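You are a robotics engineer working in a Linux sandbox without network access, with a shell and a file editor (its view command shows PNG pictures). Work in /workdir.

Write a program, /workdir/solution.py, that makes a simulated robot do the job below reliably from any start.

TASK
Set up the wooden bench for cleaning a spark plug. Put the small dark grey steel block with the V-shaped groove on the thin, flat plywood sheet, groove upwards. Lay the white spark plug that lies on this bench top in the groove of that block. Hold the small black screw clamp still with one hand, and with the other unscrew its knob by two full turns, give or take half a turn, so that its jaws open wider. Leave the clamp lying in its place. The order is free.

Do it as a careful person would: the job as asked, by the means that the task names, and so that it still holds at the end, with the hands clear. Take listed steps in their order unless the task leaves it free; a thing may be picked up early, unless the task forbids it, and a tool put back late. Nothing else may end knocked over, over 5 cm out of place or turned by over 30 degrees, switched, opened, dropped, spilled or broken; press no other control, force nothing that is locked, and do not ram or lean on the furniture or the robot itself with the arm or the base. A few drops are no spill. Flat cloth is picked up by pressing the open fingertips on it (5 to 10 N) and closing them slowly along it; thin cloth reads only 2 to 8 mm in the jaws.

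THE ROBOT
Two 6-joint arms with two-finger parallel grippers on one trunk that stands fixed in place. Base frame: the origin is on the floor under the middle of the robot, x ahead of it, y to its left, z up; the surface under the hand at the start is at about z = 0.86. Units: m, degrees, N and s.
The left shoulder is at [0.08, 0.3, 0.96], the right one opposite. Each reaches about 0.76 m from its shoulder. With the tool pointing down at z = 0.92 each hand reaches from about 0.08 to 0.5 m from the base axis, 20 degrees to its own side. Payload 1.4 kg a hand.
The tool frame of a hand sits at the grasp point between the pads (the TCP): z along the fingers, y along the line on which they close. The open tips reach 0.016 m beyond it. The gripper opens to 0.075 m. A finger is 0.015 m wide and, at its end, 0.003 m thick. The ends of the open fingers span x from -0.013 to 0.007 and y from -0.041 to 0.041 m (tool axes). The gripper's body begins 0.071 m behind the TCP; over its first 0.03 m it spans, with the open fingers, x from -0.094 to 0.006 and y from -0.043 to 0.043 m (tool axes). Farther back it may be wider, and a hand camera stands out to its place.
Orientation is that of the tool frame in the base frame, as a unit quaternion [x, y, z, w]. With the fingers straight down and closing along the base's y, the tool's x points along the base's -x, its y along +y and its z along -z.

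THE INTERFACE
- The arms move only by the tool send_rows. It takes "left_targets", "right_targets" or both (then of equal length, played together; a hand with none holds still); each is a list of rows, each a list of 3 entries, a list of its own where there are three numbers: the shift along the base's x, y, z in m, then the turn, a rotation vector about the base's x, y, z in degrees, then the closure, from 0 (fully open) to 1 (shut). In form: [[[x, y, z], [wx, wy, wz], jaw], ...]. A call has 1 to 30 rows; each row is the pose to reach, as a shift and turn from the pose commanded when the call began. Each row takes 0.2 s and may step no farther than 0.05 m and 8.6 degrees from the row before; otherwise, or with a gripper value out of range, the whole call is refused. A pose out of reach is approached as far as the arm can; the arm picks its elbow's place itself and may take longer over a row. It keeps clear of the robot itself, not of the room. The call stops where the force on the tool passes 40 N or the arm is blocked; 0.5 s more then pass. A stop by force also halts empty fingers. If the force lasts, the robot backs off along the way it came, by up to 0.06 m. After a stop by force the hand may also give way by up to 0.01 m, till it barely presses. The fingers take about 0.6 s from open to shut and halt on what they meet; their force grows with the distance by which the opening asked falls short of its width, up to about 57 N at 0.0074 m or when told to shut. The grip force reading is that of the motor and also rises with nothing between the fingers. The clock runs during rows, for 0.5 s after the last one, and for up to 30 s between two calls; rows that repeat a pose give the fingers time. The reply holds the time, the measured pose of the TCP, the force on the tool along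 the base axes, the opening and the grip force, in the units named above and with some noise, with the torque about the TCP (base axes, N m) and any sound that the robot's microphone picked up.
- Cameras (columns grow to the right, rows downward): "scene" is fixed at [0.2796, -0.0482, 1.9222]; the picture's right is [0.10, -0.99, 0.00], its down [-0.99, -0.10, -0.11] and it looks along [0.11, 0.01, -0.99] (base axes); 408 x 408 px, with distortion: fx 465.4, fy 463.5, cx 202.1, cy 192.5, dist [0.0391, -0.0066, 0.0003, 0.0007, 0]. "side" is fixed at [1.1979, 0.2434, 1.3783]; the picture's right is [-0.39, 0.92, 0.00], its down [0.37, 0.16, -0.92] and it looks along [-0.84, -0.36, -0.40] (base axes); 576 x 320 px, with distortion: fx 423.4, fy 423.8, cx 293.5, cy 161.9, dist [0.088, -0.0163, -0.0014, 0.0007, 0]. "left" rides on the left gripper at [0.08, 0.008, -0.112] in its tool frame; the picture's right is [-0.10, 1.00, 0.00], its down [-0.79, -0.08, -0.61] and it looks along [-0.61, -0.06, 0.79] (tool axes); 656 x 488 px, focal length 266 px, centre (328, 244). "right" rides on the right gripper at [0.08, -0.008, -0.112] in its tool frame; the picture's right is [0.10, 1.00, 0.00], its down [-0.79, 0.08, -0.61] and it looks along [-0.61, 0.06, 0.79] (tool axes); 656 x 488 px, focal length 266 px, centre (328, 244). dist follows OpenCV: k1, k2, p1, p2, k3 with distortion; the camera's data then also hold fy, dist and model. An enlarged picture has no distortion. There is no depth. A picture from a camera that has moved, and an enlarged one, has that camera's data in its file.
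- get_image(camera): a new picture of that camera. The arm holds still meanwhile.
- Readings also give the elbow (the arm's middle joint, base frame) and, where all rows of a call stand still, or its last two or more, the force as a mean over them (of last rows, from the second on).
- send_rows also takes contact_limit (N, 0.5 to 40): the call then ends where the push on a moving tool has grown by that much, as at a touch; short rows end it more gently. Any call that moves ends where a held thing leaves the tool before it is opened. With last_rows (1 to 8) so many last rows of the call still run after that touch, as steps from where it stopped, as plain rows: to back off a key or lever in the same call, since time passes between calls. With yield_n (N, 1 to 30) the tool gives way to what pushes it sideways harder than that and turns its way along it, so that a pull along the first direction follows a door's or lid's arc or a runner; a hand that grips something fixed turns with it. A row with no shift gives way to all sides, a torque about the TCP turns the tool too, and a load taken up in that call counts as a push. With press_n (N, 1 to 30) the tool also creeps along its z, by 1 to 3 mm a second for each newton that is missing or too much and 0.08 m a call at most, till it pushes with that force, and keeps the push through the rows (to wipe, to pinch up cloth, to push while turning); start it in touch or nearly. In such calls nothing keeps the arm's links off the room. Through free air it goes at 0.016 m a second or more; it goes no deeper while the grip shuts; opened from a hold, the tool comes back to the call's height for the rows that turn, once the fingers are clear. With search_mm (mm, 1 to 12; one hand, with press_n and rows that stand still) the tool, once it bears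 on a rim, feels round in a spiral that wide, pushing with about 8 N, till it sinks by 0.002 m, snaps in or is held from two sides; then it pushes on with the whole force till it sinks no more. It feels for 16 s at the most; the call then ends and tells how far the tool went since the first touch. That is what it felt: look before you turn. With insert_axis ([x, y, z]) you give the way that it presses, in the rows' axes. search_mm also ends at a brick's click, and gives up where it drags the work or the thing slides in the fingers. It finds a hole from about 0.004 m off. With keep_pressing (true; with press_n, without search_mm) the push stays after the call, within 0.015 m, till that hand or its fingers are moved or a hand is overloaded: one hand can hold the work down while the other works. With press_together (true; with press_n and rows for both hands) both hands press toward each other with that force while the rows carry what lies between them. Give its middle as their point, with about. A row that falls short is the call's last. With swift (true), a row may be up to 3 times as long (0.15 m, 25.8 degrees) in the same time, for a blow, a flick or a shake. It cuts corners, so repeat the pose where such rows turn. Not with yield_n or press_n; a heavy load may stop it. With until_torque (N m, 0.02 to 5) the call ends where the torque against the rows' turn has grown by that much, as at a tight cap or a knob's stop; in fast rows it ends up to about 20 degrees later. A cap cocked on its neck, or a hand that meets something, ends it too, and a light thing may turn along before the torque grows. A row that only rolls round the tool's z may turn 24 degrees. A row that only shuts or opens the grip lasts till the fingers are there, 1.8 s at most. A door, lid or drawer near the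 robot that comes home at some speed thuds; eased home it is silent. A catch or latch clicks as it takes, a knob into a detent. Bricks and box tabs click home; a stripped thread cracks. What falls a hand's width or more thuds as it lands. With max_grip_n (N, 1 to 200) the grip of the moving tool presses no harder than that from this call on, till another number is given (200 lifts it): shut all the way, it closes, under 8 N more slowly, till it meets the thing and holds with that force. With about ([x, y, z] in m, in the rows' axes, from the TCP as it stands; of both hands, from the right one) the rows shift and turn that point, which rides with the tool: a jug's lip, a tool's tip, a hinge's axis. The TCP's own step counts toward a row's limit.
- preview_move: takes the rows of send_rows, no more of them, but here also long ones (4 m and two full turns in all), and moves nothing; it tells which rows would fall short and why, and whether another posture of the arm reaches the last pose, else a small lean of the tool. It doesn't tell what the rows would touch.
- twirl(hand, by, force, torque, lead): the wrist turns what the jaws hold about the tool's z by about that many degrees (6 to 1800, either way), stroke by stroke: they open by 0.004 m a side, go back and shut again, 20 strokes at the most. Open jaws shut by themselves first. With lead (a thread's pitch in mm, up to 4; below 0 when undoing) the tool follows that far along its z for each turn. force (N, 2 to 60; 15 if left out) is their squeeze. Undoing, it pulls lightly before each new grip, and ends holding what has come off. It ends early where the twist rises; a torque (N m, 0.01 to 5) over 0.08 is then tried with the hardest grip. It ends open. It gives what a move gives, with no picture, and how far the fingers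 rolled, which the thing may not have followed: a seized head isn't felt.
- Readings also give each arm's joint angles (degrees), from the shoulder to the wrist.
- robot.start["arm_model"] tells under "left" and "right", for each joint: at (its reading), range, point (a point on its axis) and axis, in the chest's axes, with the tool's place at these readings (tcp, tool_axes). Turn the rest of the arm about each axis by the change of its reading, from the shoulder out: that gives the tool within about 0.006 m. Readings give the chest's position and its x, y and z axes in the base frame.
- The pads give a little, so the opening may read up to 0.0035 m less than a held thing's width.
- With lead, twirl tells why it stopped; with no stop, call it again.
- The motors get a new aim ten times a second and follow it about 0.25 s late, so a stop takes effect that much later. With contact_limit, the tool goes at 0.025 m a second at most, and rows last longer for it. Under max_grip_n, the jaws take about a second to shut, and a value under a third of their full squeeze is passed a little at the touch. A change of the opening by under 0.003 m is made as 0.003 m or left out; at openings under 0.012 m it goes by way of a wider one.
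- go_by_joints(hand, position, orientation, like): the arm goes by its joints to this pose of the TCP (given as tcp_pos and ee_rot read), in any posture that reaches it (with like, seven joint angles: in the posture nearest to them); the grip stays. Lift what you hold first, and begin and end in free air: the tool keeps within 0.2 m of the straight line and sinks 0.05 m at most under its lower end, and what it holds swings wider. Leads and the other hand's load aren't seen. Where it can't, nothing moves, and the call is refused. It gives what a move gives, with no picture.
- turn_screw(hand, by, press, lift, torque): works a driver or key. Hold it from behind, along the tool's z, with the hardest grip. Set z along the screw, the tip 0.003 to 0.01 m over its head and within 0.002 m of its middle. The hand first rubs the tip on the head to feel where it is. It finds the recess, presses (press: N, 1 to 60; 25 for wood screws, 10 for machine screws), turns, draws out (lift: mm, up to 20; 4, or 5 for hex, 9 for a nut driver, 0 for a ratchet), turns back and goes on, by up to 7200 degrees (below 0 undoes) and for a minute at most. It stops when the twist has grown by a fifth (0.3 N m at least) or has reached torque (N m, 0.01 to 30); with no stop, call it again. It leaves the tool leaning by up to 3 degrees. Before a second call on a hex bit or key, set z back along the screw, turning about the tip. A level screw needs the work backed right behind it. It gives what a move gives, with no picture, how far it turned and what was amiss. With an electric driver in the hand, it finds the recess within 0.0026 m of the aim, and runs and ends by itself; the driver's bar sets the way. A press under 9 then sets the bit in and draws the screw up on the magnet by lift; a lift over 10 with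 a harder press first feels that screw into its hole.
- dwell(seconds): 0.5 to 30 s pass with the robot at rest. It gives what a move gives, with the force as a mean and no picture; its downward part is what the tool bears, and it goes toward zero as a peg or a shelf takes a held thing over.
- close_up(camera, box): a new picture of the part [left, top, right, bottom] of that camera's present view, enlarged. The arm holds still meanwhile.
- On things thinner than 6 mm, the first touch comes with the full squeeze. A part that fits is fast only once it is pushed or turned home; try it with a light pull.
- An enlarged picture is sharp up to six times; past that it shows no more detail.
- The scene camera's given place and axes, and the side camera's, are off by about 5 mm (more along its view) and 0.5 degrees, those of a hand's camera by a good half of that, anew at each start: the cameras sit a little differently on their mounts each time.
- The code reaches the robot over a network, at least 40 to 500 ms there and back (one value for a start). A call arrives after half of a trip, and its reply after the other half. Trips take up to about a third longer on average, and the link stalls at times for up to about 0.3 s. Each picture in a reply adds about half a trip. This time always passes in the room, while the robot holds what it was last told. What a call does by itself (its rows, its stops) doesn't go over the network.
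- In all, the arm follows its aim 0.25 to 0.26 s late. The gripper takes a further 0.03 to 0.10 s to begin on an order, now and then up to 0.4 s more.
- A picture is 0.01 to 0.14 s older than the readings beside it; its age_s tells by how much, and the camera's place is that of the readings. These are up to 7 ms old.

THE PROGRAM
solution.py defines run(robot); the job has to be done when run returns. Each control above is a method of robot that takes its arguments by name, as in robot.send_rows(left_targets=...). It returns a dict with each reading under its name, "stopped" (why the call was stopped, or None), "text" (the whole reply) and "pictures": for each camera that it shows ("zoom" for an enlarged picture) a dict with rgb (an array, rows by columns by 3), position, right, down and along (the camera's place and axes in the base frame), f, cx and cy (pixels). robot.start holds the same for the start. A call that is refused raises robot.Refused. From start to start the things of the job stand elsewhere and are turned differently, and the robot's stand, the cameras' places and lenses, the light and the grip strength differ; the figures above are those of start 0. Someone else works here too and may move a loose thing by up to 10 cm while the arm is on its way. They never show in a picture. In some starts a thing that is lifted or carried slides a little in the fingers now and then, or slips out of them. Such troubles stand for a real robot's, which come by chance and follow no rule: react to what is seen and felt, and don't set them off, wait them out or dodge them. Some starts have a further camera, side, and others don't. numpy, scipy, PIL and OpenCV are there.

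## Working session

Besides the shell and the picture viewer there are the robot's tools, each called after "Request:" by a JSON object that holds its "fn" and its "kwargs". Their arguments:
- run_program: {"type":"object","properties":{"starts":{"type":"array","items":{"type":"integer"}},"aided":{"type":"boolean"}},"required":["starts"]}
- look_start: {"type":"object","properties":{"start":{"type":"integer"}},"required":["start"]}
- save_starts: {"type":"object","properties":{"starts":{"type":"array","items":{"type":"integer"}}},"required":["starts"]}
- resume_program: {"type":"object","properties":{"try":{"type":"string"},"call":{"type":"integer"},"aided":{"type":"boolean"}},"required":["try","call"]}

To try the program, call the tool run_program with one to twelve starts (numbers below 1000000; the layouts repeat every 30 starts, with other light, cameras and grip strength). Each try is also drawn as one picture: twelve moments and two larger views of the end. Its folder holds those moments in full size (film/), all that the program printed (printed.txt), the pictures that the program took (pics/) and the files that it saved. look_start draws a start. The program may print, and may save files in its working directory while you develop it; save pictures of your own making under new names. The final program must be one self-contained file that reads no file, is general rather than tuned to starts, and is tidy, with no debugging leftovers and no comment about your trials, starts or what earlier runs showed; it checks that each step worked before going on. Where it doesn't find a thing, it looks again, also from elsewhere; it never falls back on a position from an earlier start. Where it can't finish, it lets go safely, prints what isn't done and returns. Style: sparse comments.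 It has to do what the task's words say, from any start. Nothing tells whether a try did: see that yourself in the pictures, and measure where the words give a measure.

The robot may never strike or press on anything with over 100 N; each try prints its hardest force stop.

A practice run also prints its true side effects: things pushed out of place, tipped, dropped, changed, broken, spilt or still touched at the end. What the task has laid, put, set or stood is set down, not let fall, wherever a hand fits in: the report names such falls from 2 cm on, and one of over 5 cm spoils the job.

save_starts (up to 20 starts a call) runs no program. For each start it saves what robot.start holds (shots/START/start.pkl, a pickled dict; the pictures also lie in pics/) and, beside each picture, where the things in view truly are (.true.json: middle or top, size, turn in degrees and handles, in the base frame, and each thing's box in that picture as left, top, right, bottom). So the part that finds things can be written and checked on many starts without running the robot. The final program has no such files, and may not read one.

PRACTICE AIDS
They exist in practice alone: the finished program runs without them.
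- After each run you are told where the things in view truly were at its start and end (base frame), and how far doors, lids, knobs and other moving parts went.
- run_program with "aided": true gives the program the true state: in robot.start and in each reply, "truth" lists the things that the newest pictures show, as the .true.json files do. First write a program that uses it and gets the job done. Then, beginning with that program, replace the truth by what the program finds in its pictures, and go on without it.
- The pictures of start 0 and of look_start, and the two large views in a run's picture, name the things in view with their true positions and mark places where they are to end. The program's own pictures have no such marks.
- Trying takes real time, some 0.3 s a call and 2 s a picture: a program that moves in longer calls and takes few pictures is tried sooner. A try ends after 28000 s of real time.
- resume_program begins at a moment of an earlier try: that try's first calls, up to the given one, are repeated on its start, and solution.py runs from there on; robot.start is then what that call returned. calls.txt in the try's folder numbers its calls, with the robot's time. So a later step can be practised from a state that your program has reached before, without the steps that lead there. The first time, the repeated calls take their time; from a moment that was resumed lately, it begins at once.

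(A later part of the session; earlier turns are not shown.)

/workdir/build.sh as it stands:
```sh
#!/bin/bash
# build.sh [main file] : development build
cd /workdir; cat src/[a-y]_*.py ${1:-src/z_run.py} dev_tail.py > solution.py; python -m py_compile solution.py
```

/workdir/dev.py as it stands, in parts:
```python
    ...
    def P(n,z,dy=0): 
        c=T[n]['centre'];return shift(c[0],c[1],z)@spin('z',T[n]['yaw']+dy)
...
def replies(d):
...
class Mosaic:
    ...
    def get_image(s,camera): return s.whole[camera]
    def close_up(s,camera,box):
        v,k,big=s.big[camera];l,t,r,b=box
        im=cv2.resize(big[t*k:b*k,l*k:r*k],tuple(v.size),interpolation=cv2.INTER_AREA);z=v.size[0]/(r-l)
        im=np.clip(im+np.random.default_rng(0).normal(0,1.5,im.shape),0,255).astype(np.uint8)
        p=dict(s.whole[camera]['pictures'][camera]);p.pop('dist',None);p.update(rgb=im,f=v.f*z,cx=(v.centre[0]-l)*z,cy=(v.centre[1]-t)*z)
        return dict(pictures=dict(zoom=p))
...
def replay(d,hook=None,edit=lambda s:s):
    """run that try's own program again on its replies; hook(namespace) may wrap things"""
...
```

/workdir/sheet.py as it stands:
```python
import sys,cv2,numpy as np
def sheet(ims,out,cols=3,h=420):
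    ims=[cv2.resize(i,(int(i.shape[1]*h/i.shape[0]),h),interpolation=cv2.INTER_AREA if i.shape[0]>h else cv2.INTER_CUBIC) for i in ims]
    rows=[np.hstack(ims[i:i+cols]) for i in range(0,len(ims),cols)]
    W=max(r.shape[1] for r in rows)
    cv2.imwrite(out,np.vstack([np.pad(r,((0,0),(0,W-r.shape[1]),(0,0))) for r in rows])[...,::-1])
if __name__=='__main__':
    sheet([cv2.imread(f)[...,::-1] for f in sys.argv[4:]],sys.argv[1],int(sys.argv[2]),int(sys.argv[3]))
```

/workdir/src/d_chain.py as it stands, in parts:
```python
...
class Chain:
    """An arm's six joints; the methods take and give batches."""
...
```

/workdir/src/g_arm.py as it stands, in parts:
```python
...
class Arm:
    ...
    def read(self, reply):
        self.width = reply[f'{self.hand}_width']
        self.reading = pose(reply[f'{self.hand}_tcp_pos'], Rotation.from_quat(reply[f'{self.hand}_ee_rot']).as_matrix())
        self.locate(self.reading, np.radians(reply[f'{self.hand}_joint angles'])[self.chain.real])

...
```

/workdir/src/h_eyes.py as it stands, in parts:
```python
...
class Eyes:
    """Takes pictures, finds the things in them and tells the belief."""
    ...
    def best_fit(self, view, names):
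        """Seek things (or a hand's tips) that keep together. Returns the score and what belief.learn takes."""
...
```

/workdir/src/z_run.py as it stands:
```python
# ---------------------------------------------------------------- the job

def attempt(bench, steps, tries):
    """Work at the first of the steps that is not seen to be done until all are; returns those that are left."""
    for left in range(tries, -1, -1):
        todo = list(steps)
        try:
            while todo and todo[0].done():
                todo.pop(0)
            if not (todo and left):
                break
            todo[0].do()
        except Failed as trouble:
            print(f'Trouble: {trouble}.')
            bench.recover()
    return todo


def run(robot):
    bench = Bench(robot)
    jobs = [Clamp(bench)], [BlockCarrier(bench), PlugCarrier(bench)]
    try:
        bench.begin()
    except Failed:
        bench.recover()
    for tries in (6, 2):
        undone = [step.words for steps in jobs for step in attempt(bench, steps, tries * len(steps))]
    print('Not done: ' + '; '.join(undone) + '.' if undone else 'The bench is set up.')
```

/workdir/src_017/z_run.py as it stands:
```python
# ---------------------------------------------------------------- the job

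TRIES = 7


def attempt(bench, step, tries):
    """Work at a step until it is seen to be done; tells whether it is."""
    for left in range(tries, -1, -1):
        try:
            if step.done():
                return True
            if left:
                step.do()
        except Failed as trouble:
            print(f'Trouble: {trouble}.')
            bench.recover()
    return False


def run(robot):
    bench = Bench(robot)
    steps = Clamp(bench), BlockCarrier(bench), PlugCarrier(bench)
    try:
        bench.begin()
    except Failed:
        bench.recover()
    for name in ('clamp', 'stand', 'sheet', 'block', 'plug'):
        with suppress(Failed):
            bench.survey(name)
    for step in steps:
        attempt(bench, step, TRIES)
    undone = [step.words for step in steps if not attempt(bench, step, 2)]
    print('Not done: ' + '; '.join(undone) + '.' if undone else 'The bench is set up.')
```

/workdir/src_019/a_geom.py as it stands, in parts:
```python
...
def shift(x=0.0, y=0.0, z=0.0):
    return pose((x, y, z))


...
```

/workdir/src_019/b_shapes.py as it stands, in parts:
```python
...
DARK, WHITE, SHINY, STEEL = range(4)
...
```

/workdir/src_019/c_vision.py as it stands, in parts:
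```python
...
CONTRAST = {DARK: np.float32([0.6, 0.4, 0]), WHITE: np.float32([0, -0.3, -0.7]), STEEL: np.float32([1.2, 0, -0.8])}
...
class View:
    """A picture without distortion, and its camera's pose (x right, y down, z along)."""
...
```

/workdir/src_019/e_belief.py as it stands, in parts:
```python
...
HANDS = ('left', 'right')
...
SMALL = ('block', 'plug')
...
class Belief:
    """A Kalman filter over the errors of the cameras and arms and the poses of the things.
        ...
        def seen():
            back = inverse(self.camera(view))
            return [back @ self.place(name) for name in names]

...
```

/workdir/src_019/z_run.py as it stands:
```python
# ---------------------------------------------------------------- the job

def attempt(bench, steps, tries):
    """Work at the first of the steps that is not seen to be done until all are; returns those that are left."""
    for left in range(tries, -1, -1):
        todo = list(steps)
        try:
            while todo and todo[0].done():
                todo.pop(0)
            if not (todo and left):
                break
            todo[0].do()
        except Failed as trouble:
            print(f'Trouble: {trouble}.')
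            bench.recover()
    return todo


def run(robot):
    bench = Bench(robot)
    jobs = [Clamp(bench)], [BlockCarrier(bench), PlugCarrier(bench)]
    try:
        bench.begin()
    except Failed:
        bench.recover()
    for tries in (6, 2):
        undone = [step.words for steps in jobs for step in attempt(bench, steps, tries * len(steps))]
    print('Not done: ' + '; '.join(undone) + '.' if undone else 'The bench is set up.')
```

```bash
cd /workdir && python sheet.py v/a.png 4 300 runs/020_start60/fit02[25].jpg runs/020_start60/fit029.jpg runs/020_start63/fit02[678].jpg runs/020_start53/fit02[678].jpg; sed -n 128,145p runs/020_start51/log.txt | cut -c1-170; echo; sed -n 139,170p runs/020_start57/log.txt | cut -c1-170
```

```text
[192 t432] SET DOWN plug (450.3,-111.5,894.5 h-57.0 t0.1) in hand [ 0.43  0.06 -2.82] [0.39 1.25 0.06] width 0.02
[195 t439] settle left 2 calls, before [0.45 0.01 1.21] left [0.   0.36 1.01] [ 0.03  0.19 -0.2 ] sag [ 0.1  -0.05 -0.36 -0.14  0.16  0.25]
[196 t439] fit#41 left:block score 0.64 [0.64] [0.65] step [0.6 1.2 1.4] [-0.3 -0.   0. ] at (454.3,-116.9,866.6 h123.0 t0.3) 0.2s
[199 t444] settle left 3 calls, before [1.19 0.21 1.51] left [-0.28  0.16  0.57] [-0.02  0.11 -0.04] sag [ 0.1  -0.05 -0.36 -0.14  0.16  0.25]
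[201 t448] settle left 1 calls, before [-0.89  0.77 -6.4 ] left [-1.85  1.59 -4.79] [ 0.58  0.49 -0.  ] sag [ 0.1  -0.05 -0.36 -0.14  0.16  0.25]
[203 t450] jaws left 36 () -> 35.9 grip 0.0 F [0.2, -0.4, 0.7] tool (450.4,-111.5,913.7 h123.2 t147.6)
[207 t461] fit#42 scene:sheet score 0.78 [0.78] [1.] step [-0.   0.  -0.1] [-0.   0.1 -0. ] at (501.1,-182.0,860.1 h83.0 t0.1) 0.5s
[208 t461] fit#43 scene:block score 0.46 [0.46] [0.88] step [-0.  -0.2  0.1] [ 0.1  0.  -0. ] at (453.2,-115.8,865.9 h123.0 t0.1) 0.3s
[209 t461] fit#44 scene:plug score 0.34 [0.34] [0.99] step [ 4.6 -3.2  1.1] [ 0.  -0.7 -2.1] at (449.6,-117.2,894.5 h-54.8 t0.0) 0.4s
[211 t468] fit#45 right:plug score 0.20 [0.22] [1.] step [ -5.   -8.6 -18.5] [-0.3  7.4 -3. ] at (435.2,-126.2,893.6 h-49.0 t0.1) 0.3s
[213 t474]   cand plug 0.06(361.5,91.0,869.0 h90.0 t0.0) 0.20(535.0,49.5,869.0 h-90.0 t0.0) 0.18(535.0,-13.5,869.0 h90.0 t0.0)
[214 t474]   cand plug 0.18(384.0,391.0,869.0 h-97.5 t0.0) 0.11(363.0,370.0,869.0 h90.0 t0.0) 0.11(550.0,259.5,869.0 h90.0 t0.0)
[215 t474]   cand plug 0.28(457.5,-125.0,869.0 h-52.5 t0.0) 0.13(352.5,-390.0,869.0 h97.5 t0.0) 0.10(361.5,-361.5,869.0 h-82.5 t0.0)
[216 t474] fit#46 scene:plug score 0.36 [0.36] [0.99] step [-0.4  9.8 -3.3] [-0.   0.8  2.3] at (450.2,-117.7,894.4 h-54.9 t0.0) 0.4s
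[217 t474] fit#47 scene:plug score 0.33 [0.33] [1.] step [ 20.9 -15.2   5.3] [-0.   1.6  4.5] at (396.8,-116.8,869.0 h85.3 t0.0) 0.3s
[218 t474] fit#48 scene:plug score 0.31 [0.31] [0.63] step [-0.   0.1 -0. ] [ 0.  -0.3 -1. ] at (535.0,59.5,869.0 h-89.0 t0.0) 0.3s
[219 t474] fit#49 scene:plug score 0.31 [0.31] [1.] step [ 0.1 -0.3  0.1] [-0.   1.2  3.5] at (381.2,-144.8,869.0 h-93.7 t0.0) 0.3s
[219 t474] find plug scene False  4.6s

[210 t482] fit#47 left:plug score 0.59 [0.59] [1.] step [ 0.6  0.8 -0.8] [ 0.3 -0.1  0.1] at (431.5,346.5,869.9 h69.9 t0.3) 0.2s
[212 t484] fit#48 left:plug score 0.60 [0.6] [1.] step [ 0.3  0.7 -0.4] [0.2 0.1 0. ] at (431.9,346.8,869.7 h70.1 t0.2) 0.2s
[213 t487] settle left 0 calls, before [-0.19 -0.07 -0.77] left [-0.19 -0.07 -0.77] [-0.48  0.16 -0.19] sag [-0.14 -0.03  0.07 -0.14 -0.35 -0.29]
[214 t489] jaws left 0 (30,) -> 19.8 grip 27.4 F [0.4, -0.6, 1.8] tool (429.8,340.1,877.4 h-110.5 t135.1)
[218 t501] fit#49 left:plug score 0.76 [0.76] [0.7] step [-0.7 -2.3 -5. ] [ 5.3 -1.3 -0.6] at (472.4,-180.3,914.5 h-51.0 t5.5) 0.4s
[219 t501] fit#50 left:block score 0.63 [0.63] [1.] step [-0.8  1.9 -0. ] [ 0.3 -0.2 -0.2] at (477.4,-190.9,867.9 h129.4 t0.5) 0.1s
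[220 t501] fit#51 scene:plug score 0.00 [0.] [0.] step [0. 0. 0.] [0. 0. 0.] at (472.9,-179.9,912.7 h-50.9 t5.3) 0.3s
[221 t501] fit#52 side:plug score 0.46 [0.51] [0.75] step [-16.7   1.5  -1.3] [ 1.  -1.1  4.2] at (488.1,-186.9,911.8 h-51.4 t0.9) 0.4s
[223 t505] fit#53 left:plug score 0.67 [0.67] [0.59] step [-0.   0.2 -0.6] [ 0.2 -0.  -0.2] at (474.0,-186.0,907.4 h-52.1 t1.8) 0.1s
[224 t505] fit#54 left:block score 0.60 [0.6] [0.86] step [0.6 1.9 0.1] [ 0.   0.1 -0.1] at (479.1,-191.0,868.0 h129.3 t0.3) 0.1s
[225 t505] fit#55 scene:plug score 0.00 [0.] [0.] step [0. 0. 0.] [0. 0. 0.] at (473.3,-186.1,905.5 h-52.2 t1.7) 0.2s
[226 t505] fit#56 side:plug score 0.56 [0.56] [0.64] step [ 0.4  0.3 -2. ] [ 0.1 -0.2  0.4] at (474.0,-184.3,906.0 h-52.1 t1.2) 0.3s
[228 t508] fit#57 left:plug score 0.67 [0.67] [0.59] step [ 0.   0.2 -0.3] [ 0.  -0.  -0.2] at (476.5,-187.4,917.8 h-51.9 t0.9) 0.1s
[229 t508] fit#58 left:block score 0.61 [0.62] [1.] step [ 2.1 -0.  -0.1] [ 0.2  0.  -0. ] at (480.1,-189.2,866.3 h129.3 t0.3) 0.0s
[230 t508] fit#59 scene:plug score 0.00 [0.] [0.] step [0. 0. 0.] [0. 0. 0.] at (474.9,-188.6,917.5 h-52.0 t1.0) 0.2s
[231 t508] fit#60 side:plug score 0.62 [0.62] [0.63] step [-0.3 -0.1 -0.2] [-0.  -0.1  0.4] at (475.2,-188.6,917.7 h-52.0 t1.0) 0.0s
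[231 t508] SET DOWN plug (475.7,-186.6,894.7 h-50.7 t0.2) in hand [ 2.64 -0.13 -3.01] [1.17 2.17 0.4 ] width 0.0198
[232 t510] settle left 0 calls, before [ 0.1  -0.57 -0.15] left [ 0.1  -0.57 -0.15] [-0.13  0.13 -0.11] sag [ 0.05 -0.26 -0.6  -0.1   0.   -0.01]
[233 t510] fit#61 left:block score 0.61 [0.61] [0.86] step [ 1.4  0.5 -0. ] [ 0.   0.1 -0.1] at (479.9,-189.7,866.7 h129.5 t0.3) 0.1s
[234 t512] settle left 1 calls, before [ 0.5   0.48 -0.69] left [ 0.17 -0.25 -0.53] [-0.    0.08 -0.04] sag [ 0.05 -0.26 -0.6  -0.1   0.   -0.01]
[235 t514] settle left 0 calls, before [-0.64  1.47 -1.28] left [-0.64  1.47 -1.28] [ 0.25  0.36 -0.01] sag [ 0.05 -0.26 -0.6  -0.1   0.   -0.01]
[236 t515] jaws left 36 () -> 35.9 grip 0.0 F [3.7, -5.3, 0.2] tool (474.3,-185.2,905.8 h129.4 t132.5)
[240 t527] fit#62 scene:sheet score 0.78 [0.78] [1.] step [-0.  -0.   0.2] [-0.1 -0.   0. ] at (499.9,-248.2,859.8 h90.0 t0.1) 0.4s
[241 t527] fit#63 scene:block score 0.57 [0.57] [0.88] step [-0.3 -1.   0.8] [0.1 0.2 0.2] at (479.7,-191.6,866.1 h129.1 t0.1) 0.3s
[242 t527] fit#64 scene:plug score 0.41 [0.41] [1.] step [ 0.6 -4.7  3.1] [-0.  -3.3 -5. ] at (477.9,-191.8,894.7 h-44.7 t0.0) 0.4s
[244 t533] fit#65 right:plug score 0.35 [0.39] [1.] step [-13.9   3.3   8.1] [  1.  -18.1   7.4] at (488.7,-196.6,895.4 h-70.2 t0.1) 0.4s
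[245 t538] PLAN plug right cost 2.2 w0.018 pick (483.0,-189.1,905.5 h109.9 t150.0) drop (470.1,-181.3,905.5 h129.1 t150.0) goal (473.4,-185.4,894.6 h-50.9 t0.1) final Tru
[247 t544] fit#66 right:block score 0.58 [0.58] [0.76] step [ 2.3 -0.7  0.8] [ 0.3  0.2 -0.1] at (476.3,-187.0,865.1 h129.3 t0.4) 0.1s
[249 t546] fit#67 right:plug score 0.37 [0.37] [1.] step [-2.2 -0.   0. ] [ 0.  -0.5  0.2] at (486.4,-196.7,894.8 h-70.7 t0.0) 0.2s
[249 t546] PLAN plug right cost 2.2 w0.018 pick (484.3,-190.5,905.6 h109.3 t150.0) drop (469.9,-180.3,905.5 h129.2 t149.9) goal (473.2,-184.4,894.7 h-50.9 t0.2) final Tru
[251 t552] fit#68 right:plug score 0.18 [0.18] [0.98] step [-2.7 -0.3 -0.5] [ 0.1 -0.  -0.1] at (483.5,-196.8,894.8 h-70.6 t0.2) 0.2s
[251 t552] FAILED the plug is not where it was
```

View /workdir/v/a.png

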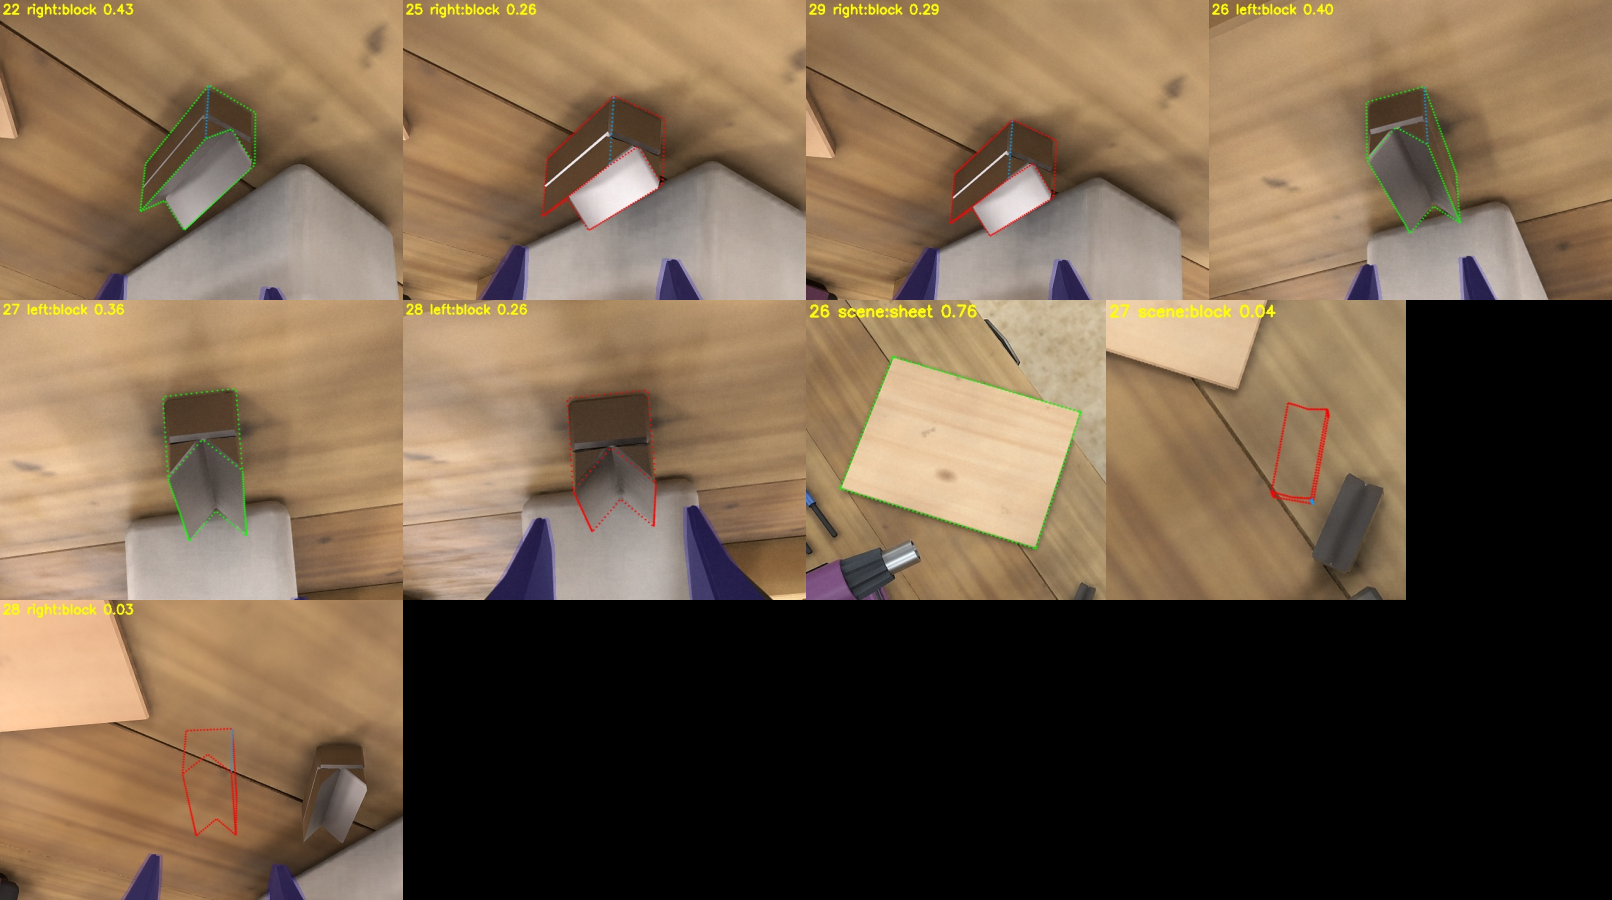

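```bash
cd /workdir && python sheet.py v/a.png 5 240 runs/020_start51/fit04[0145].jpg runs/020_start51/fit046.jpg runs/020_start57/fit04[9].jpg runs/020_start57/fit05[27].jpg runs/020_start57/fit06[0145].jpg runs/020_start57/fit06[678].jpg
```

```text
(no output)
```

View /workdir/v/a.png

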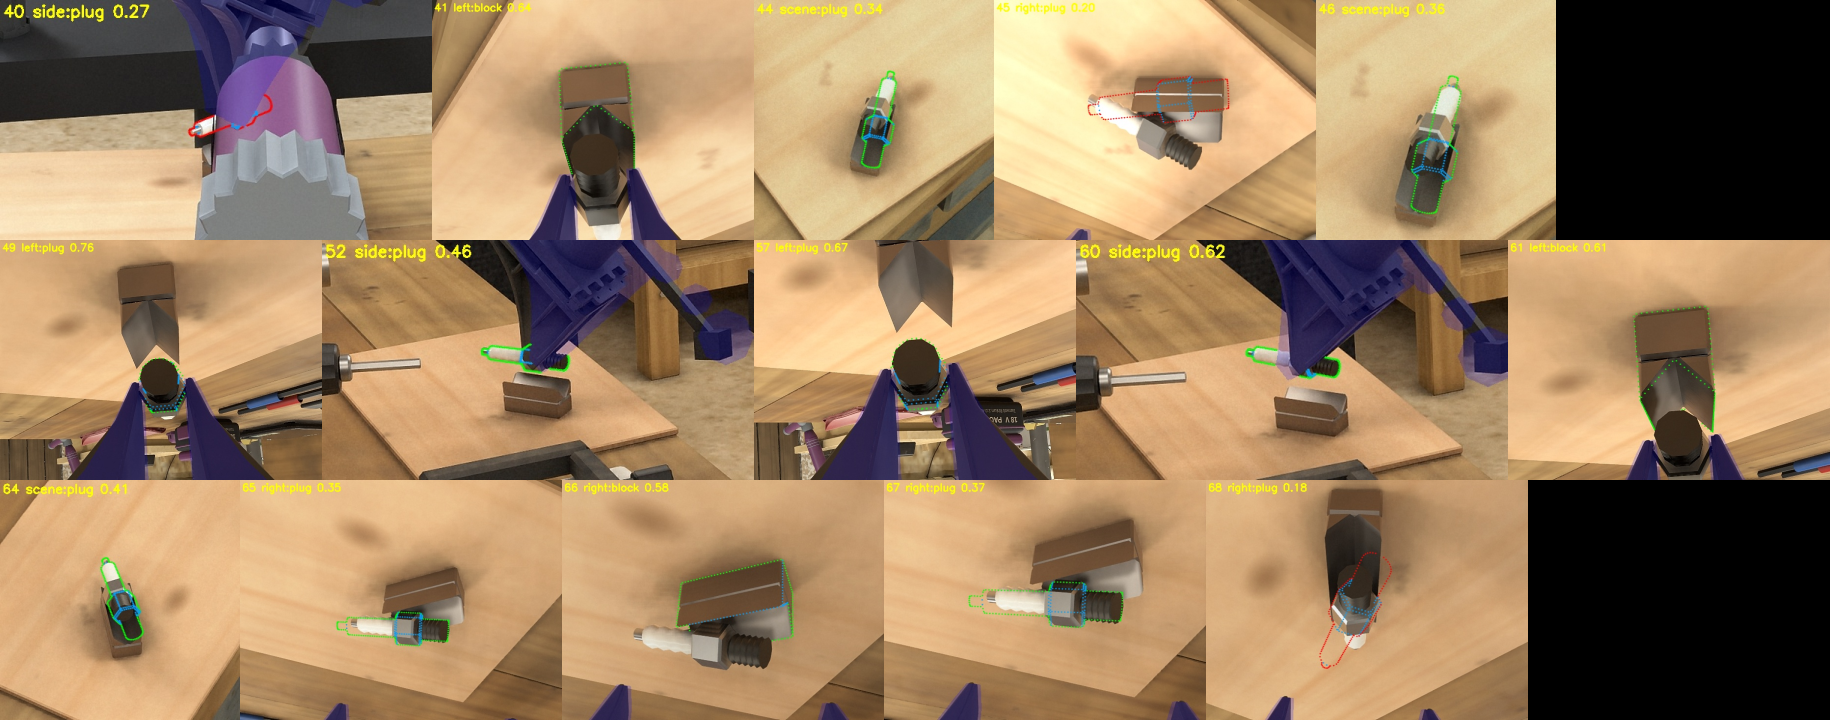

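```bash
cd /workdir && cat t17.py; python t17.py 020; python t17.py 019; ls runs/020_start58 | grep -v fit; ls runs/020_start58/film; for s in 52 53 58 59 61 62 63 64 65; do echo $s $(grep "fit#.*:plug" runs/020_start$s/log.txt | tail -2 | sed 's/.*fit#\([0-9]*\) \([a-z]*:[a-z]*\) score \([0-9.]*\).*/\1 \2 \3;/'); done
```

```text
import sys,glob,re,numpy as np
for d in sorted(sum([glob.glob(f'runs/{a}*') for a in sys.argv[1:]],[])):
    L=open(d+'/log.txt').read().splitlines()
    def last(pat):
        l=[l for l in L if re.search(pat,l)]
        return l[-1] if l else None
    def pos(l):
        m=re.findall(r'\(([-\d.]+),([-\d.]+),([-\d.]+) h([-\d.]+) t([-\d.]+)\)',l);return np.array(m,float)
    if not last('SET DOWN plug'): continue
    b=pos(last(r'fit#\d+ \w+:block score 0.[4-9]'))[0];p=pos(last(r'fit#\d+ \w+:plug score 0.[4-9]'))[0]
    h=np.radians(p[3]);dd=p[:2]-b[:2]
    pl=pos(last('PLAN plug'))
    print(d,'hex along %.1f across %.1f dz %.1f askew %.1f'%(dd@[np.cos(h),np.sin(h)],dd@[-np.sin(h),np.cos(h)],p[2]-b[2],(p[3]-b[3]+90)%180-90),'drop h%.0f lean %.0f plug h%.0f t%.0f'%(pl[1][3],180-pl[1][4],pl[2][3],pl[2][4]),re.sub(r'.*in hand','',last('SET DOWN plug')))
runs/020_start51 hex along -2.6 across 30.9 dz 9.9 askew -40.9 drop h109 lean 47 plug h123 t15  [ 0.43  0.06 -2.82] [0.39 1.25 0.06] width 0.02
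runs/020_start52 hex along -2.0 across 0.1 dz 29.0 askew 1.2 drop h135 lean 45 plug h-45 t0  [-0.33  0.05 -0.9 ] [ 0.17 -0.49 -0.07] width 0.0198
runs/020_start53 hex along -13.8 across -1.1 dz 28.5 askew 0.5 drop h-175 lean 30 plug h-175 t0  [ 3.2  -0.09 -5.54] [-0.04  0.02  0.38] width 0.0198
runs/020_start57 hex along 9.6 across 5.7 dz 30.0 askew -22.3 drop h129 lean 30 plug h-51 t0  [ 2.64 -0.13 -3.01] [1.17 2.17 0.4 ] width 0.0198
runs/020_start58 hex along -11.7 across 0.9 dz 28.3 askew -0.1 drop h136 lean 45 plug h136 t0  [ 2.34 -0.07 -5.23] [-0.01  1.02 -0.19] width 0.0198
runs/020_start59 hex along -12.3 across -0.9 dz 28.4 askew 0.5 drop h170 lean 45 plug h170 t0  [-1.59 -0.06 -4.37] [-0.49 -1.19 -0.08] width 0.02
runs/020_start61 hex along -3.3 across -0.6 dz 28.0 askew 0.1 drop h-173 lean 30 plug h6 t15  [-0.56  0.02 -2.32] [ 0.36 -0.81  0.21] width 0.0192
runs/020_start62 hex along -7.0 across -0.8 dz 28.7 askew 0.6 drop h145 lean 45 plug h145 t0  [0.28 0.04 0.74] [0.52 7.05 0.22] width 0.0198
runs/020_start63 hex along -5.4 across 1.2 dz 28.8 askew 5.0 drop h169 lean 45 plug h169 t0  [-0.36  0.01  0.86] [ 0.44 -0.28  0.03] width 0.0199
runs/020_start64 hex along -7.0 across 1.1 dz 28.6 askew -3.7 drop h149 lean 15 plug h149 t0  [ 0.37 -0.01 -0.98] [-0.09  0.23 -0.08] width 0.0198
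runs/020_start65 hex along 4.0 across -2.7 dz 28.0 askew 11.2 drop h-173 lean 15 plug h7 t0  [ 1.78  0.09 -2.5 ] [-0.32  2.66  0.1 ] width 0.02
runs/019_start44 hex along -0.8 across 1.3 dz 28.4 askew 6.8 drop h178 lean 30 plug h-2 t15  [ 1.64  0.1  -1.43] [0.15 0.15 0.01] width 0.019
runs/019_start46 hex along -6.8 across -0.9 dz 28.2 askew 0.1 drop h-128 lean 15 plug h-128 t0  [ 2.6  -0.1  -0.89] [0.17 0.41 0.01] width 0.0199
runs/019_start47 hex along -9.0 across 1.1 dz 28.6 askew -0.3 drop h167 lean 45 plug h167 t0  [ 0.8  -0.07  0.21] [ 2.74 12.07  0.73] width 0.02
runs/019_start48 hex along -5.9 across -0.1 dz 28.2 askew -0.1 drop h-54 lean 15 plug h126 t15  [-2.21  0.03  3.9 ] [-0.67 -4.09 -0.1 ] width 0.0174
runs/019_start49 hex along -7.7 across -0.9 dz 28.7 askew 0.2 drop h125 lean 45 plug h125 t0  [ 0.67 -0.03 -0.17] [1.31 6.86 0.48] width 0.02
runs/019_start50 hex along 2.1 across -1.9 dz 28.4 askew 2.3 drop h172 lean 45 plug h-8 t0  [-1.07 -0.12 -2.58] [-0.52 -0.86  0.12] width 0.0201
runs/019_start52 hex along -4.2 across 0.2 dz 28.9 askew 0.4 drop h135 lean 45 plug h-45 t0  [-0.11  0.03 -0.06] [ 0.09 -0.63  0.14] width 0.0198
runs/019_start53 hex along -8.8 across 1.4 dz 28.1 askew -0.9 drop h-174 lean 30 plug h-173 t0  [ 0.82 -0.12 -3.64] [-0.44 -0.22  0.49] width 0.0198
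runs/019_start54 hex along -7.1 across 1.1 dz 28.6 askew 0.3 drop h147 lean 45 plug h147 t0  [ 3.04 -0.17  0.46] [ 0.75 14.73  0.25] width 0.02
runs/019_start55 hex along -6.4 across 1.2 dz 28.8 askew 0.1 drop h178 lean 47 plug h164 t15  [1.28 0.07 0.47] [-0.08 -0.41 -0.07] width 0.0198
runs/019_start57 hex along -3.4 across -0.7 dz 28.6 askew 1.5 drop h173 lean 15 plug h-7 t0  [-1.64  0.02 -1.86] [-0.37 -0.28  0.27] width 0.02
calls.txt
film
film.png
log.txt
pics
printed.txt
replies.txt
solution.py
00_0s.png
01_31s.png
02_64s.png
03_88s.png
04_111s.png
05_145s.png
06_172s.png
07_220s.png
08_278s.png
09_351s.png
10_436s.png
11_542s.png
52 46 scene:plug 0.58; 52 scene:plug 0.58;
53 67 scene:plug 0.64; 73 scene:plug 0.63;
58 51 scene:plug 0.69; 57 scene:plug 0.67;
59 48 scene:plug 0.66; 54 scene:plug 0.66;
61 48 scene:plug 0.58; 54 scene:plug 0.58;
62 46 scene:plug 0.65; 52 scene:plug 0.64;
63 131 side:plug 0.71; 135 scene:plug 0.58;
64 46 scene:plug 0.58; 52 scene:plug 0.59;
65 54 scene:plug 0.51; 60 scene:plug 0.50;
```

```bash
cd /workdir && python -c "
import cv2;print(cv2.imread('runs/020_start58/film/11_542s.png').shape)"; grep -c "" runs/020_start63/log.txt; grep -n "fit#.*:plug\|SET DOWN\|FAILED the plug" runs/020_start63/log.txt | tail -14 | cut -c1-150; for d in runs/01[789]_start*; do awk '/SET DOWN plug/{f=1} /FAILED/{f=0} f&&/fit#.*(left|right):plug/{print FILENAME, $3, $4, $6}' $d/log.txt; done | head
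```

```text
(400, 640, 3)
277
244:[345 t755] fit#117 left:plug score 0.04 [0.04] [1.] step [-0.1  2.2 -0.4] [-0.1  0.   0.1] at (456.2,321.8,871.0 h168.4 t0.1) 0.2s
245:[345 t755] FAILED the plug is not where it was
248:[350 t762] fit#120 scene:plug score 0.06 [0.18] [1.] step [ 17.1 -25.   15.8] [0.2 6.4 6.7] at (467.9,353.4,875.0 h159.1 t0.3) 0.3s
249:[352 t768] fit#121 left:plug score 0.03 [0.03] [1.] step [ 0.2 -0.3 -0.2] [0. 0. 0.] at (456.2,322.1,868.8 h168.4 t0.0) 0.3s
253:[357 t772] fit#122 scene:plug score 0.61 [0.61] [1.] step [ 0.7 -0.5  1.1] [ 0.  -1.2 -1.3] at (470.0,390.8,868.6 h159.3 t0.0) 0.5s
255:[359 t780] fit#123 left:plug score 0.58 [0.58] [1.] step [-3.7  0.1  1.1] [-0.1  0.9 -0.5] at (471.7,387.3,868.5 h160.3 t0.2) 0.3s
258:[365 t797] fit#125 left:plug score 0.62 [0.62] [1.] step [1.9 0.  0.4] [-0.1  0.4 -0. ] at (470.6,391.1,868.9 h160.3 t0.2) 0.2s
260:[367 t801] fit#126 left:plug score 0.57 [0.57] [1.] step [-0.2  0.7 -0.8] [0.1 0.2 0. ] at (469.5,389.9,869.7 h160.2 t0.2) 0.2s
261:[369 t804] fit#127 left:plug score 0.59 [0.59] [1.] step [-1.4  0.5 -0.6] [ 0.1 -0.   0.1] at (469.0,388.6,869.4 h160.1 t0.3) 0.2s
264:[377 t822] fit#128 left:plug score 0.43 [0.43] [0.63] step [ 0.4  0.6 -1.3] [-0.5 -0.  -0. ] at (524.7,-77.4,916.0 h168.5 t0.5) 0.3s
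266:[379 t822] fit#130 scene:plug score 0.43 [0.55] [0.32] step [ 3.9  3.1 -0.5] [0.1 0.4 0.3] at (529.0,-80.2,912.4 h168.0 t0.9) 0.2s
267:[380 t822] fit#131 side:plug score 0.71 [0.71] [0.56] step [ 1.  -2.   2.8] [ 0.6 -0.  -0.9] at (525.7,-81.2,913.7 h168.2 t0.3) 0.4s
268:[380 t822] SET DOWN plug (525.2,-78.2,894.1 h168.8 t0.3) in hand [-0.36  0.01  0.86] [ 0.44 -0.28  0.03] width 0.0199
276:[397 t851] fit#135 scene:plug score 0.58 [0.58] [0.92] step [ 0.6  0.2 -0.1] [ 0.  -3.6 -3.9] at (526.0,-78.4,894.0 h174.2 t0.0) 0.3s
runs/017_start35/log.txt fit#60 right:plug 0.59
runs/017_start35/log.txt fit#61 right:plug 0.55
runs/017_start35/log.txt fit#62 right:plug 0.47
runs/017_start35/log.txt fit#63 right:plug 0.42
runs/017_start40/log.txt fit#45 right:plug 0.62
runs/017_start40/log.txt fit#46 right:plug 0.57
runs/017_start40/log.txt fit#47 right:plug 0.52
runs/017_start40/log.txt fit#48 right:plug 0.69
runs/019_start57/log.txt fit#70 right:plug 0.65
runs/019_start57/log.txt fit#71 right:plug 0.60
```

```bash
cd /workdir && cat > solution.py <<'EOF'
import numpy as np, cv2
def run(robot):
    p=robot.get_image(camera='side')['pictures']['side']
    for k,c in enumerate([(.531,-.304,.885),(.451,-.13,.885)]):
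        d=np.array(c)-p['position'];v=np.array([d@p['right'],d@p['down'],d@p['along']])
        u=np.array([p['cx'],p['cy']])+p['f']*v[:2]/v[2]
        l,t=np.clip(u-[48,27],0,[576-96,320-54]).astype(int)
        z=robot.close_up(camera='side',box=[int(l),int(t),int(l)+96,int(t)+54])['pictures']['zoom']
        cv2.imwrite(f'end{k}.png',z['rgb'][...,::-1])
EOF
tail -1 runs/020_start58/calls.txt runs/020_start52/calls.txt 2>/dev/null || (tail -n1 runs/020_start58/calls.txt; tail -n1 runs/020_start52/calls.txt)
```

```text
238 541.6 s close_up
231 486.0 s close_up
```

Request:
{"fn": "resume_program", "kwargs": {"try": "020_start58", "call": 236}}

```text
start 58: the program ran to its end; ended at 541 s after 3 calls; force stops 0; side effects: none; picture: runs/021_start58/film.png
truly, at the start (base frame, m): vee block middle [0.421, 0.022, 0.873], turned 35.0 degrees; plywood backing board middle [0.526, -0.24, 0.863], turned 76.0 degrees; spark plug middle [0.464, 0.135, 0.869], turned -124.0 degrees; small screw clamp middle [0.599, 0.045, 0.944], turned 180.0 degrees; small screw clamp knob middle [0.528, 0.072, 0.944], turned to 0.0 degrees (shut -2880.0, open 3360.0); drivers drawer middle [0.585, -0.46, 0.728], slid to 0.0 (shut 0.0, open 0.35); small screw clamp screw middle [0.585, 0.072, 0.944], slid to -0.0 (shut -0.024, open 0.028); salt block middle [0.6, 0.059, 0.897], turned -90.0 degrees; left batten screw middle [0.715, 0.24, 0.904], slid to 0.0 (shut 0.0, open 0.02); steel parts dish middle [0.715, 0.42, 0.876], turned -90.0 degrees; middle batten screw middle [0.715, 0.17, 0.904], slid to 0.0 (shut 0.0, open 0.02); bits drawer middle [0.585, 0.05, 0.728], slid to 0.0 (shut 0.0, open 0.35); pack H release button middle [0.732, -0.187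, 0.881], slid to -0.0 (shut 0.0, open 0.003); trimmer spares drawer middle [0.585, 0.56, 0.728], slid to 0.0 (shut 0.0, open 0.35); spliced cable piece middle [0.75, -0.38, 0.864], turned -87.0 degrees; right batten screw middle [0.715, 0.1, 0.884], slid to 0.02 (shut 0.0, open 0.02)
truly, at the end (base frame, m): vee block middle [0.531, -0.304, 0.879], turned 46.0 degrees; plywood backing board middle [0.526, -0.24, 0.863], turned 76.0 degrees; spark plug middle [0.534, -0.308, 0.894], turned 136.0 degrees; small screw clamp middle [0.601, 0.045, 0.944], turned 178.0 degrees; small screw clamp knob middle [0.525, 0.076, 0.944], turned to -773.3 degrees (shut -2880.0, open 3360.0)
truly, parts that move: small screw clamp knob turns from -2880 (shut) to 3360 (open) degrees: 0 at the start, -773.3 to 0 on the way, -773.3 at the end; drivers drawer slides from 0 (shut) to 350 (open) mm: 0 at the start, 0 to 0 on the way, 0 at the end; small screw clamp screw slides from -24 (shut) to 28 (open) mm: -0 at the start, -6.4 to -0 on the way, -6.4 at the end; left batten screw slides from 0 (shut) to 20 (open) mm: 0 at the start, 0 to 0 on the way, 0 at the end; middle batten screw slides from 0 (shut) to 20 (open) mm: 0 at the start, 0 to 0 on the way, 0 at the end; bits drawer slides from 0 (shut) to 350 (open) mm: 0 at the start, 0 to 0 on the way, 0 at the end; pack H release button slides from 0 (shut) to 3 (open) mm: -0 at the start, -0 to -0 on the way, -0 at the end; trimmer spares drawer slides from 0 (shut) to 350 (open) mm: 0 at the start, 0 to 0 on the way, 0 at the end
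```

Request:
{"fn": "resume_program", "kwargs": {"try": "020_start52", "call": 229}}

```text
start 52: the program ran to its end; ended at 485 s after 3 calls; force stops 0; side effects: none; picture: runs/022_start52/film.png
truly, at the start (base frame, m): vee block middle [0.467, 0.095, 0.873], turned -154.0 degrees; plywood backing board middle [0.546, -0.199, 0.863], turned -5.0 degrees; spark plug middle [0.458, 0.275, 0.869], turned 16.0 degrees; small screw clamp middle [0.599, 0.045, 0.944], turned 180.0 degrees; small screw clamp knob middle [0.528, 0.072, 0.944], turned to 0.0 degrees (shut -2880.0, open 3360.0); drivers drawer middle [0.585, -0.46, 0.728], slid to 0.0 (shut 0.0, open 0.35); small screw clamp screw middle [0.585, 0.072, 0.944], slid to -0.0 (shut -0.024, open 0.028); salt block middle [0.6, 0.059, 0.897], turned -90.0 degrees; left batten screw middle [0.715, 0.24, 0.904], slid to 0.0 (shut 0.0, open 0.02); steel parts dish middle [0.715, 0.42, 0.876], turned -90.0 degrees; middle batten screw middle [0.715, 0.17, 0.904], slid to 0.0 (shut 0.0, open 0.02); pack H release button middle [0.732, -0.187, 0.881], slid to -0.0 (shut 0.0, open 0.003); bits drawer middle [0.585, 0.05, 0.728], slid to 0.0 (shut 0.0, open 0.35); spliced cable piece middle [0.75, -0.38, 0.864], turned -87.0 degrees; trimmer spares drawer middle [0.585, 0.56, 0.728], slid to 0.0 (shut 0.0, open 0.35); right batten screw middle [0.715, 0.1, 0.884], slid to 0.02 (shut 0.0, open 0.02)
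truly, at the end (base frame, m): vee block middle [0.451, -0.13, 0.879], turned -135.0 degrees; plywood backing board middle [0.546, -0.199, 0.863], turned -5.0 degrees; spark plug middle [0.455, -0.133, 0.894], turned -44.0 degrees; small screw clamp middle [0.601, 0.045, 0.944], turned 178.0 degrees; small screw clamp knob middle [0.525, 0.075, 0.944], turned to -697.0 degrees (shut -2880.0, open 3360.0)
truly, parts that move: small screw clamp knob turns from -2880 (shut) to 3360 (open) degrees: 0 at the start, -697 to 0 on the way, -697 at the end; drivers drawer slides from 0 (shut) to 350 (open) mm: 0 at the start, 0 to 0 on the way, 0 at the end; small screw clamp screw slides from -24 (shut) to 28 (open) mm: -0 at the start, -5.8 to -0 on the way, -5.8 at the end; left batten screw slides from 0 (shut) to 20 (open) mm: 0 at the start, 0 to 0 on the way, 0 at the end; middle batten screw slides from 0 (shut) to 20 (open) mm: 0 at the start, 0 to 0 on the way, 0 at the end; pack H release button slides from 0 (shut) to 3 (open) mm: -0 at the start, -0 to -0 on the way, -0 at the end; bits drawer slides from 0 (shut) to 350 (open) mm: 0 at the start, 0 to 0 on the way, 0 at the end; trimmer spares drawer slides from 0 (shut) to 350 (open) mm: 0 at the start, 0 to 0 on the way, 0 at the end
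```

```bash
cd /workdir && ./build.sh && ls runs/021_start58 runs/022_start52 && python sheet.py v/a.png 2 400 runs/021_start58/end0.png runs/022_start52/end1.png
```

```text
runs/021_start58:
calls.txt
end0.png
end1.png
film
film.png
pics
printed.txt
solution.py

runs/022_start52:
calls.txt
end0.png
end1.png
film
film.png
pics
printed.txt
solution.py
```

View /workdir/v/a.png

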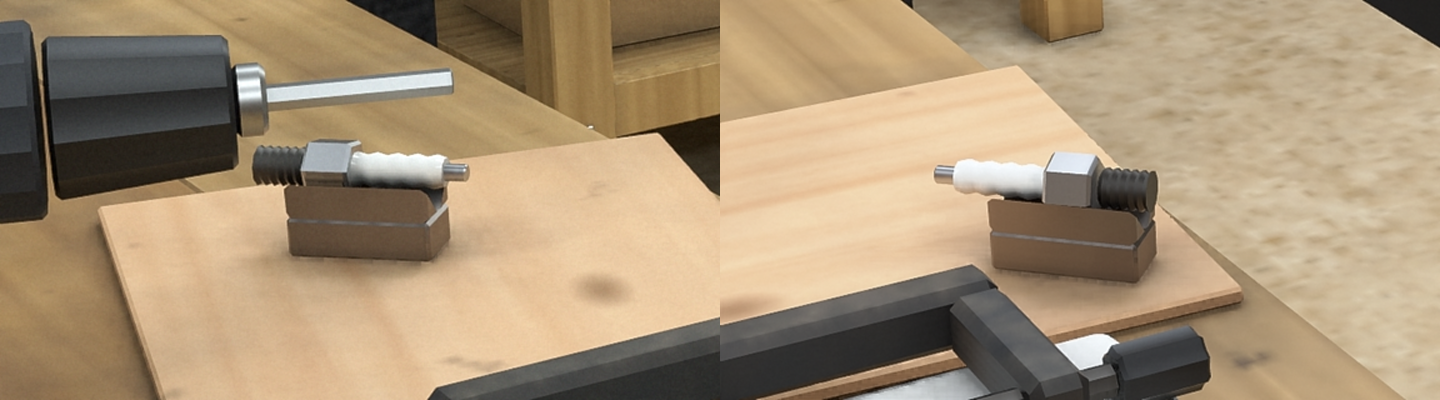

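```bash
cd /workdir && mkdir -p cases && cat > t26.py <<'EOF'
# record the looks at block and plug of a try
exec(open('dev.py').read())
import copy,os
for d in sys.argv[1:]:
    out=[]
    def hook(ns):
        old=ns['Eyes'].best_fit
        def f(self,view,names):
            B=self.belief
            snap=dict(x=B.x.copy(),P=B.P.copy(),anchors=copy.deepcopy(B.anchors),parents=dict(B.parents),q=copy.deepcopy(B.q))
            r=old(self,view,names)
            if names[0] in SMALL:
                out.append(dict(n=ns['STATE']['pics'],names=list(names),score=r[0],belief=snap,jpg=cv2.imencode('.png',view.rgb)[1],f=view.f,centre=view.centre,pose=view.pose,covered=np.packbits(view.covered),camera=view.camera,
                   caller=sys._getframe(2).f_code.co_name+'/'+sys._getframe(3).f_code.co_name, fit=r[1][1][0] if r[1] else None))
            return r
        ns['Eyes'].best_fit=f
    try: replay(d,hook)
    except AssertionError as e: print('diverged',e)
    st=replies(d)[0][2]
    pickle.dump((st,out),open('cases/'+os.path.basename(d)+'.pkl','wb'));print(d,len(out),flush=True)
EOF
(OMP_NUM_THREADS=1 OPENBLAS_NUM_THREADS=1 python t26.py runs/020_start5[123789] 2>&1 | grep -v "Trouble\|bench is\|Not done" &  OMP_NUM_THREADS=1 OPENBLAS_NUM_THREADS=1 python t26.py runs/020_start6* 2>&1 | grep -v "Trouble\|bench is\|Not done"; wait)
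```

```text
runs/020_start60 54
runs/020_start61 27
runs/020_start62 24
runs/020_start63 95
runs/020_start64 24
runs/020_start65 31
runs/020_start51 175
runs/020_start52 24
runs/020_start53 43
runs/020_start57 122
runs/020_start58 27
runs/020_start59 27
```

```bash
cd /workdir && export OMP_NUM_THREADS=1 OPENBLAS_NUM_THREADS=1; (python t26.py runs/019_start4* 2>&1 | grep -v "Trouble\|bench is\|Not done" &  python t26.py runs/019_start5[0245] runs/018* 2>&1 | grep -v "Trouble\|bench is\|Not done"; wait) | tr '\n' ';'
cat > cs.py <<'EOF'
exec(open('dev.py').read())
import copy
def cases(pat='*'):
    for f in sorted(glob.glob(f'cases/{pat}.pkl')):
        st,out=pickle.load(open(f,'rb'));chains={h:Chain(st,h) for h in HANDS}
        for c in out:
            c['run']=f[6:-4].replace('start','');c['chains']=chains;yield c
def build(c):
    B=Belief(c['chains'])
    for k,v in c['belief'].items(): setattr(B,k,copy.deepcopy(v))
    T=c['pose'];v=View(dict(rgb=cv2.imdecode(c['jpg'],1),f=c['f'],cx=c['centre'][0],cy=c['centre'][1],position=T[:3,3],right=T[:3,0],down=T[:3,1],along=T[:3,2]),c['camera'])
    v.covered=np.unpackbits(c['covered'])[:v.covered.size].reshape(v.covered.shape)
    E=Eyes.__new__(Eyes);E.belief=B
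    return E,v
EOF
cat > t27.py <<'EOF'
exec(open('cs.py').read())
old=edge_strength
def variant(k):
    def f(across,along,tone):
        size=np.sqrt((across**2).mean(-1));clean=size**2/(size**2+3*(along**2).mean(-1)+1e-8)
        if tone!=SHINY: size=np.maximum(across@CONTRAST[tone],k[tone]*size)
        return clean*size/(size+.1)
    return f
V={'old':old,'st.7':variant({0:0,1:0,3:.7}),'all.5':variant({0:.5,1:.5,3:.7}),'all1':variant({0:1,1:1,3:1})}
name=sys.argv[1];rows=[];seen={}
rng=np.random.default_rng(0)
for c in cases():
    if c['names']!=[name] or c['camera'] not in HANDS or c['score']<.24 or c['belief']['parents'][name] or 'find' in c['caller']: continue
    if c['run'] in('020_51','020_57') and name=='plug' and c['belief']['anchors']['plug'][2,3]>.88: continue
    seen[c['run']]=seen.get(c['run'],0)+1
    if seen[c['run']]>7: continue
    row=[];a=rng.uniform(0,7);d=rng.uniform(.022,.04)
    for off in (0,1):
        for k,f in V.items():
            edge_strength=f;E,v=build(c);E.belief.anchors[name]=shift(off*d*np.cos(a),off*d*np.sin(a))@E.belief.anchors[name]
            s,r=E.best_fit(v,[name])
            if off and r and np.linalg.norm(r[1][0][:3,3]-c['fit'][:3,3])<.004: s=np.nan
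            row.append(s)
    rows.append(row)
R=np.array(rows);n=len(V)
for i,k in enumerate(V): print(name,k,len(R),'true',np.sort(R[:,i])[[0,2,5,10,len(R)//2]].round(2),'false',np.sort(np.nan_to_num(R[:,n+i]))[::-1][[0,2,5,10,len(R)//2]].round(2))
EOF
echo; (python t27.py block & python t27.py plug; wait)
```

```text
runs/019_start44 24;runs/019_start46 57;runs/019_start47 30;runs/019_start48 38;runs/019_start49 29;runs/019_start50 30;runs/019_start52 25;runs/019_start54 23;runs/019_start55 23;runs/018_start33 42;runs/018_start38 25;
plug old 105 true [0.26 0.31 0.51 0.53 0.58] false [0.54 0.31 0.26 0.19 0.11]
plug st.7 105 true [0.26 0.31 0.51 0.53 0.58] false [0.54 0.31 0.26 0.19 0.11]
plug all.5 105 true [0.26 0.32 0.52 0.53 0.58] false [0.53 0.32 0.28 0.24 0.13]
plug all1 105 true [0.26 0.33 0.52 0.53 0.58] false [0.54 0.33 0.3  0.25 0.15]
block old 160 true [0.26 0.27 0.29 0.32 0.53] false [0.49 0.44 0.4  0.32 0.07]
block st.7 160 true [0.29 0.38 0.45 0.47 0.57] false [0.55 0.53 0.42 0.36 0.13]
block all.5 160 true [0.29 0.38 0.47 0.47 0.58] false [0.58 0.51 0.42 0.38 0.15]
block all1 160 true [0.32 0.43 0.49 0.51 0.6 ] false [0.6  0.53 0.43 0.39 0.18]
```

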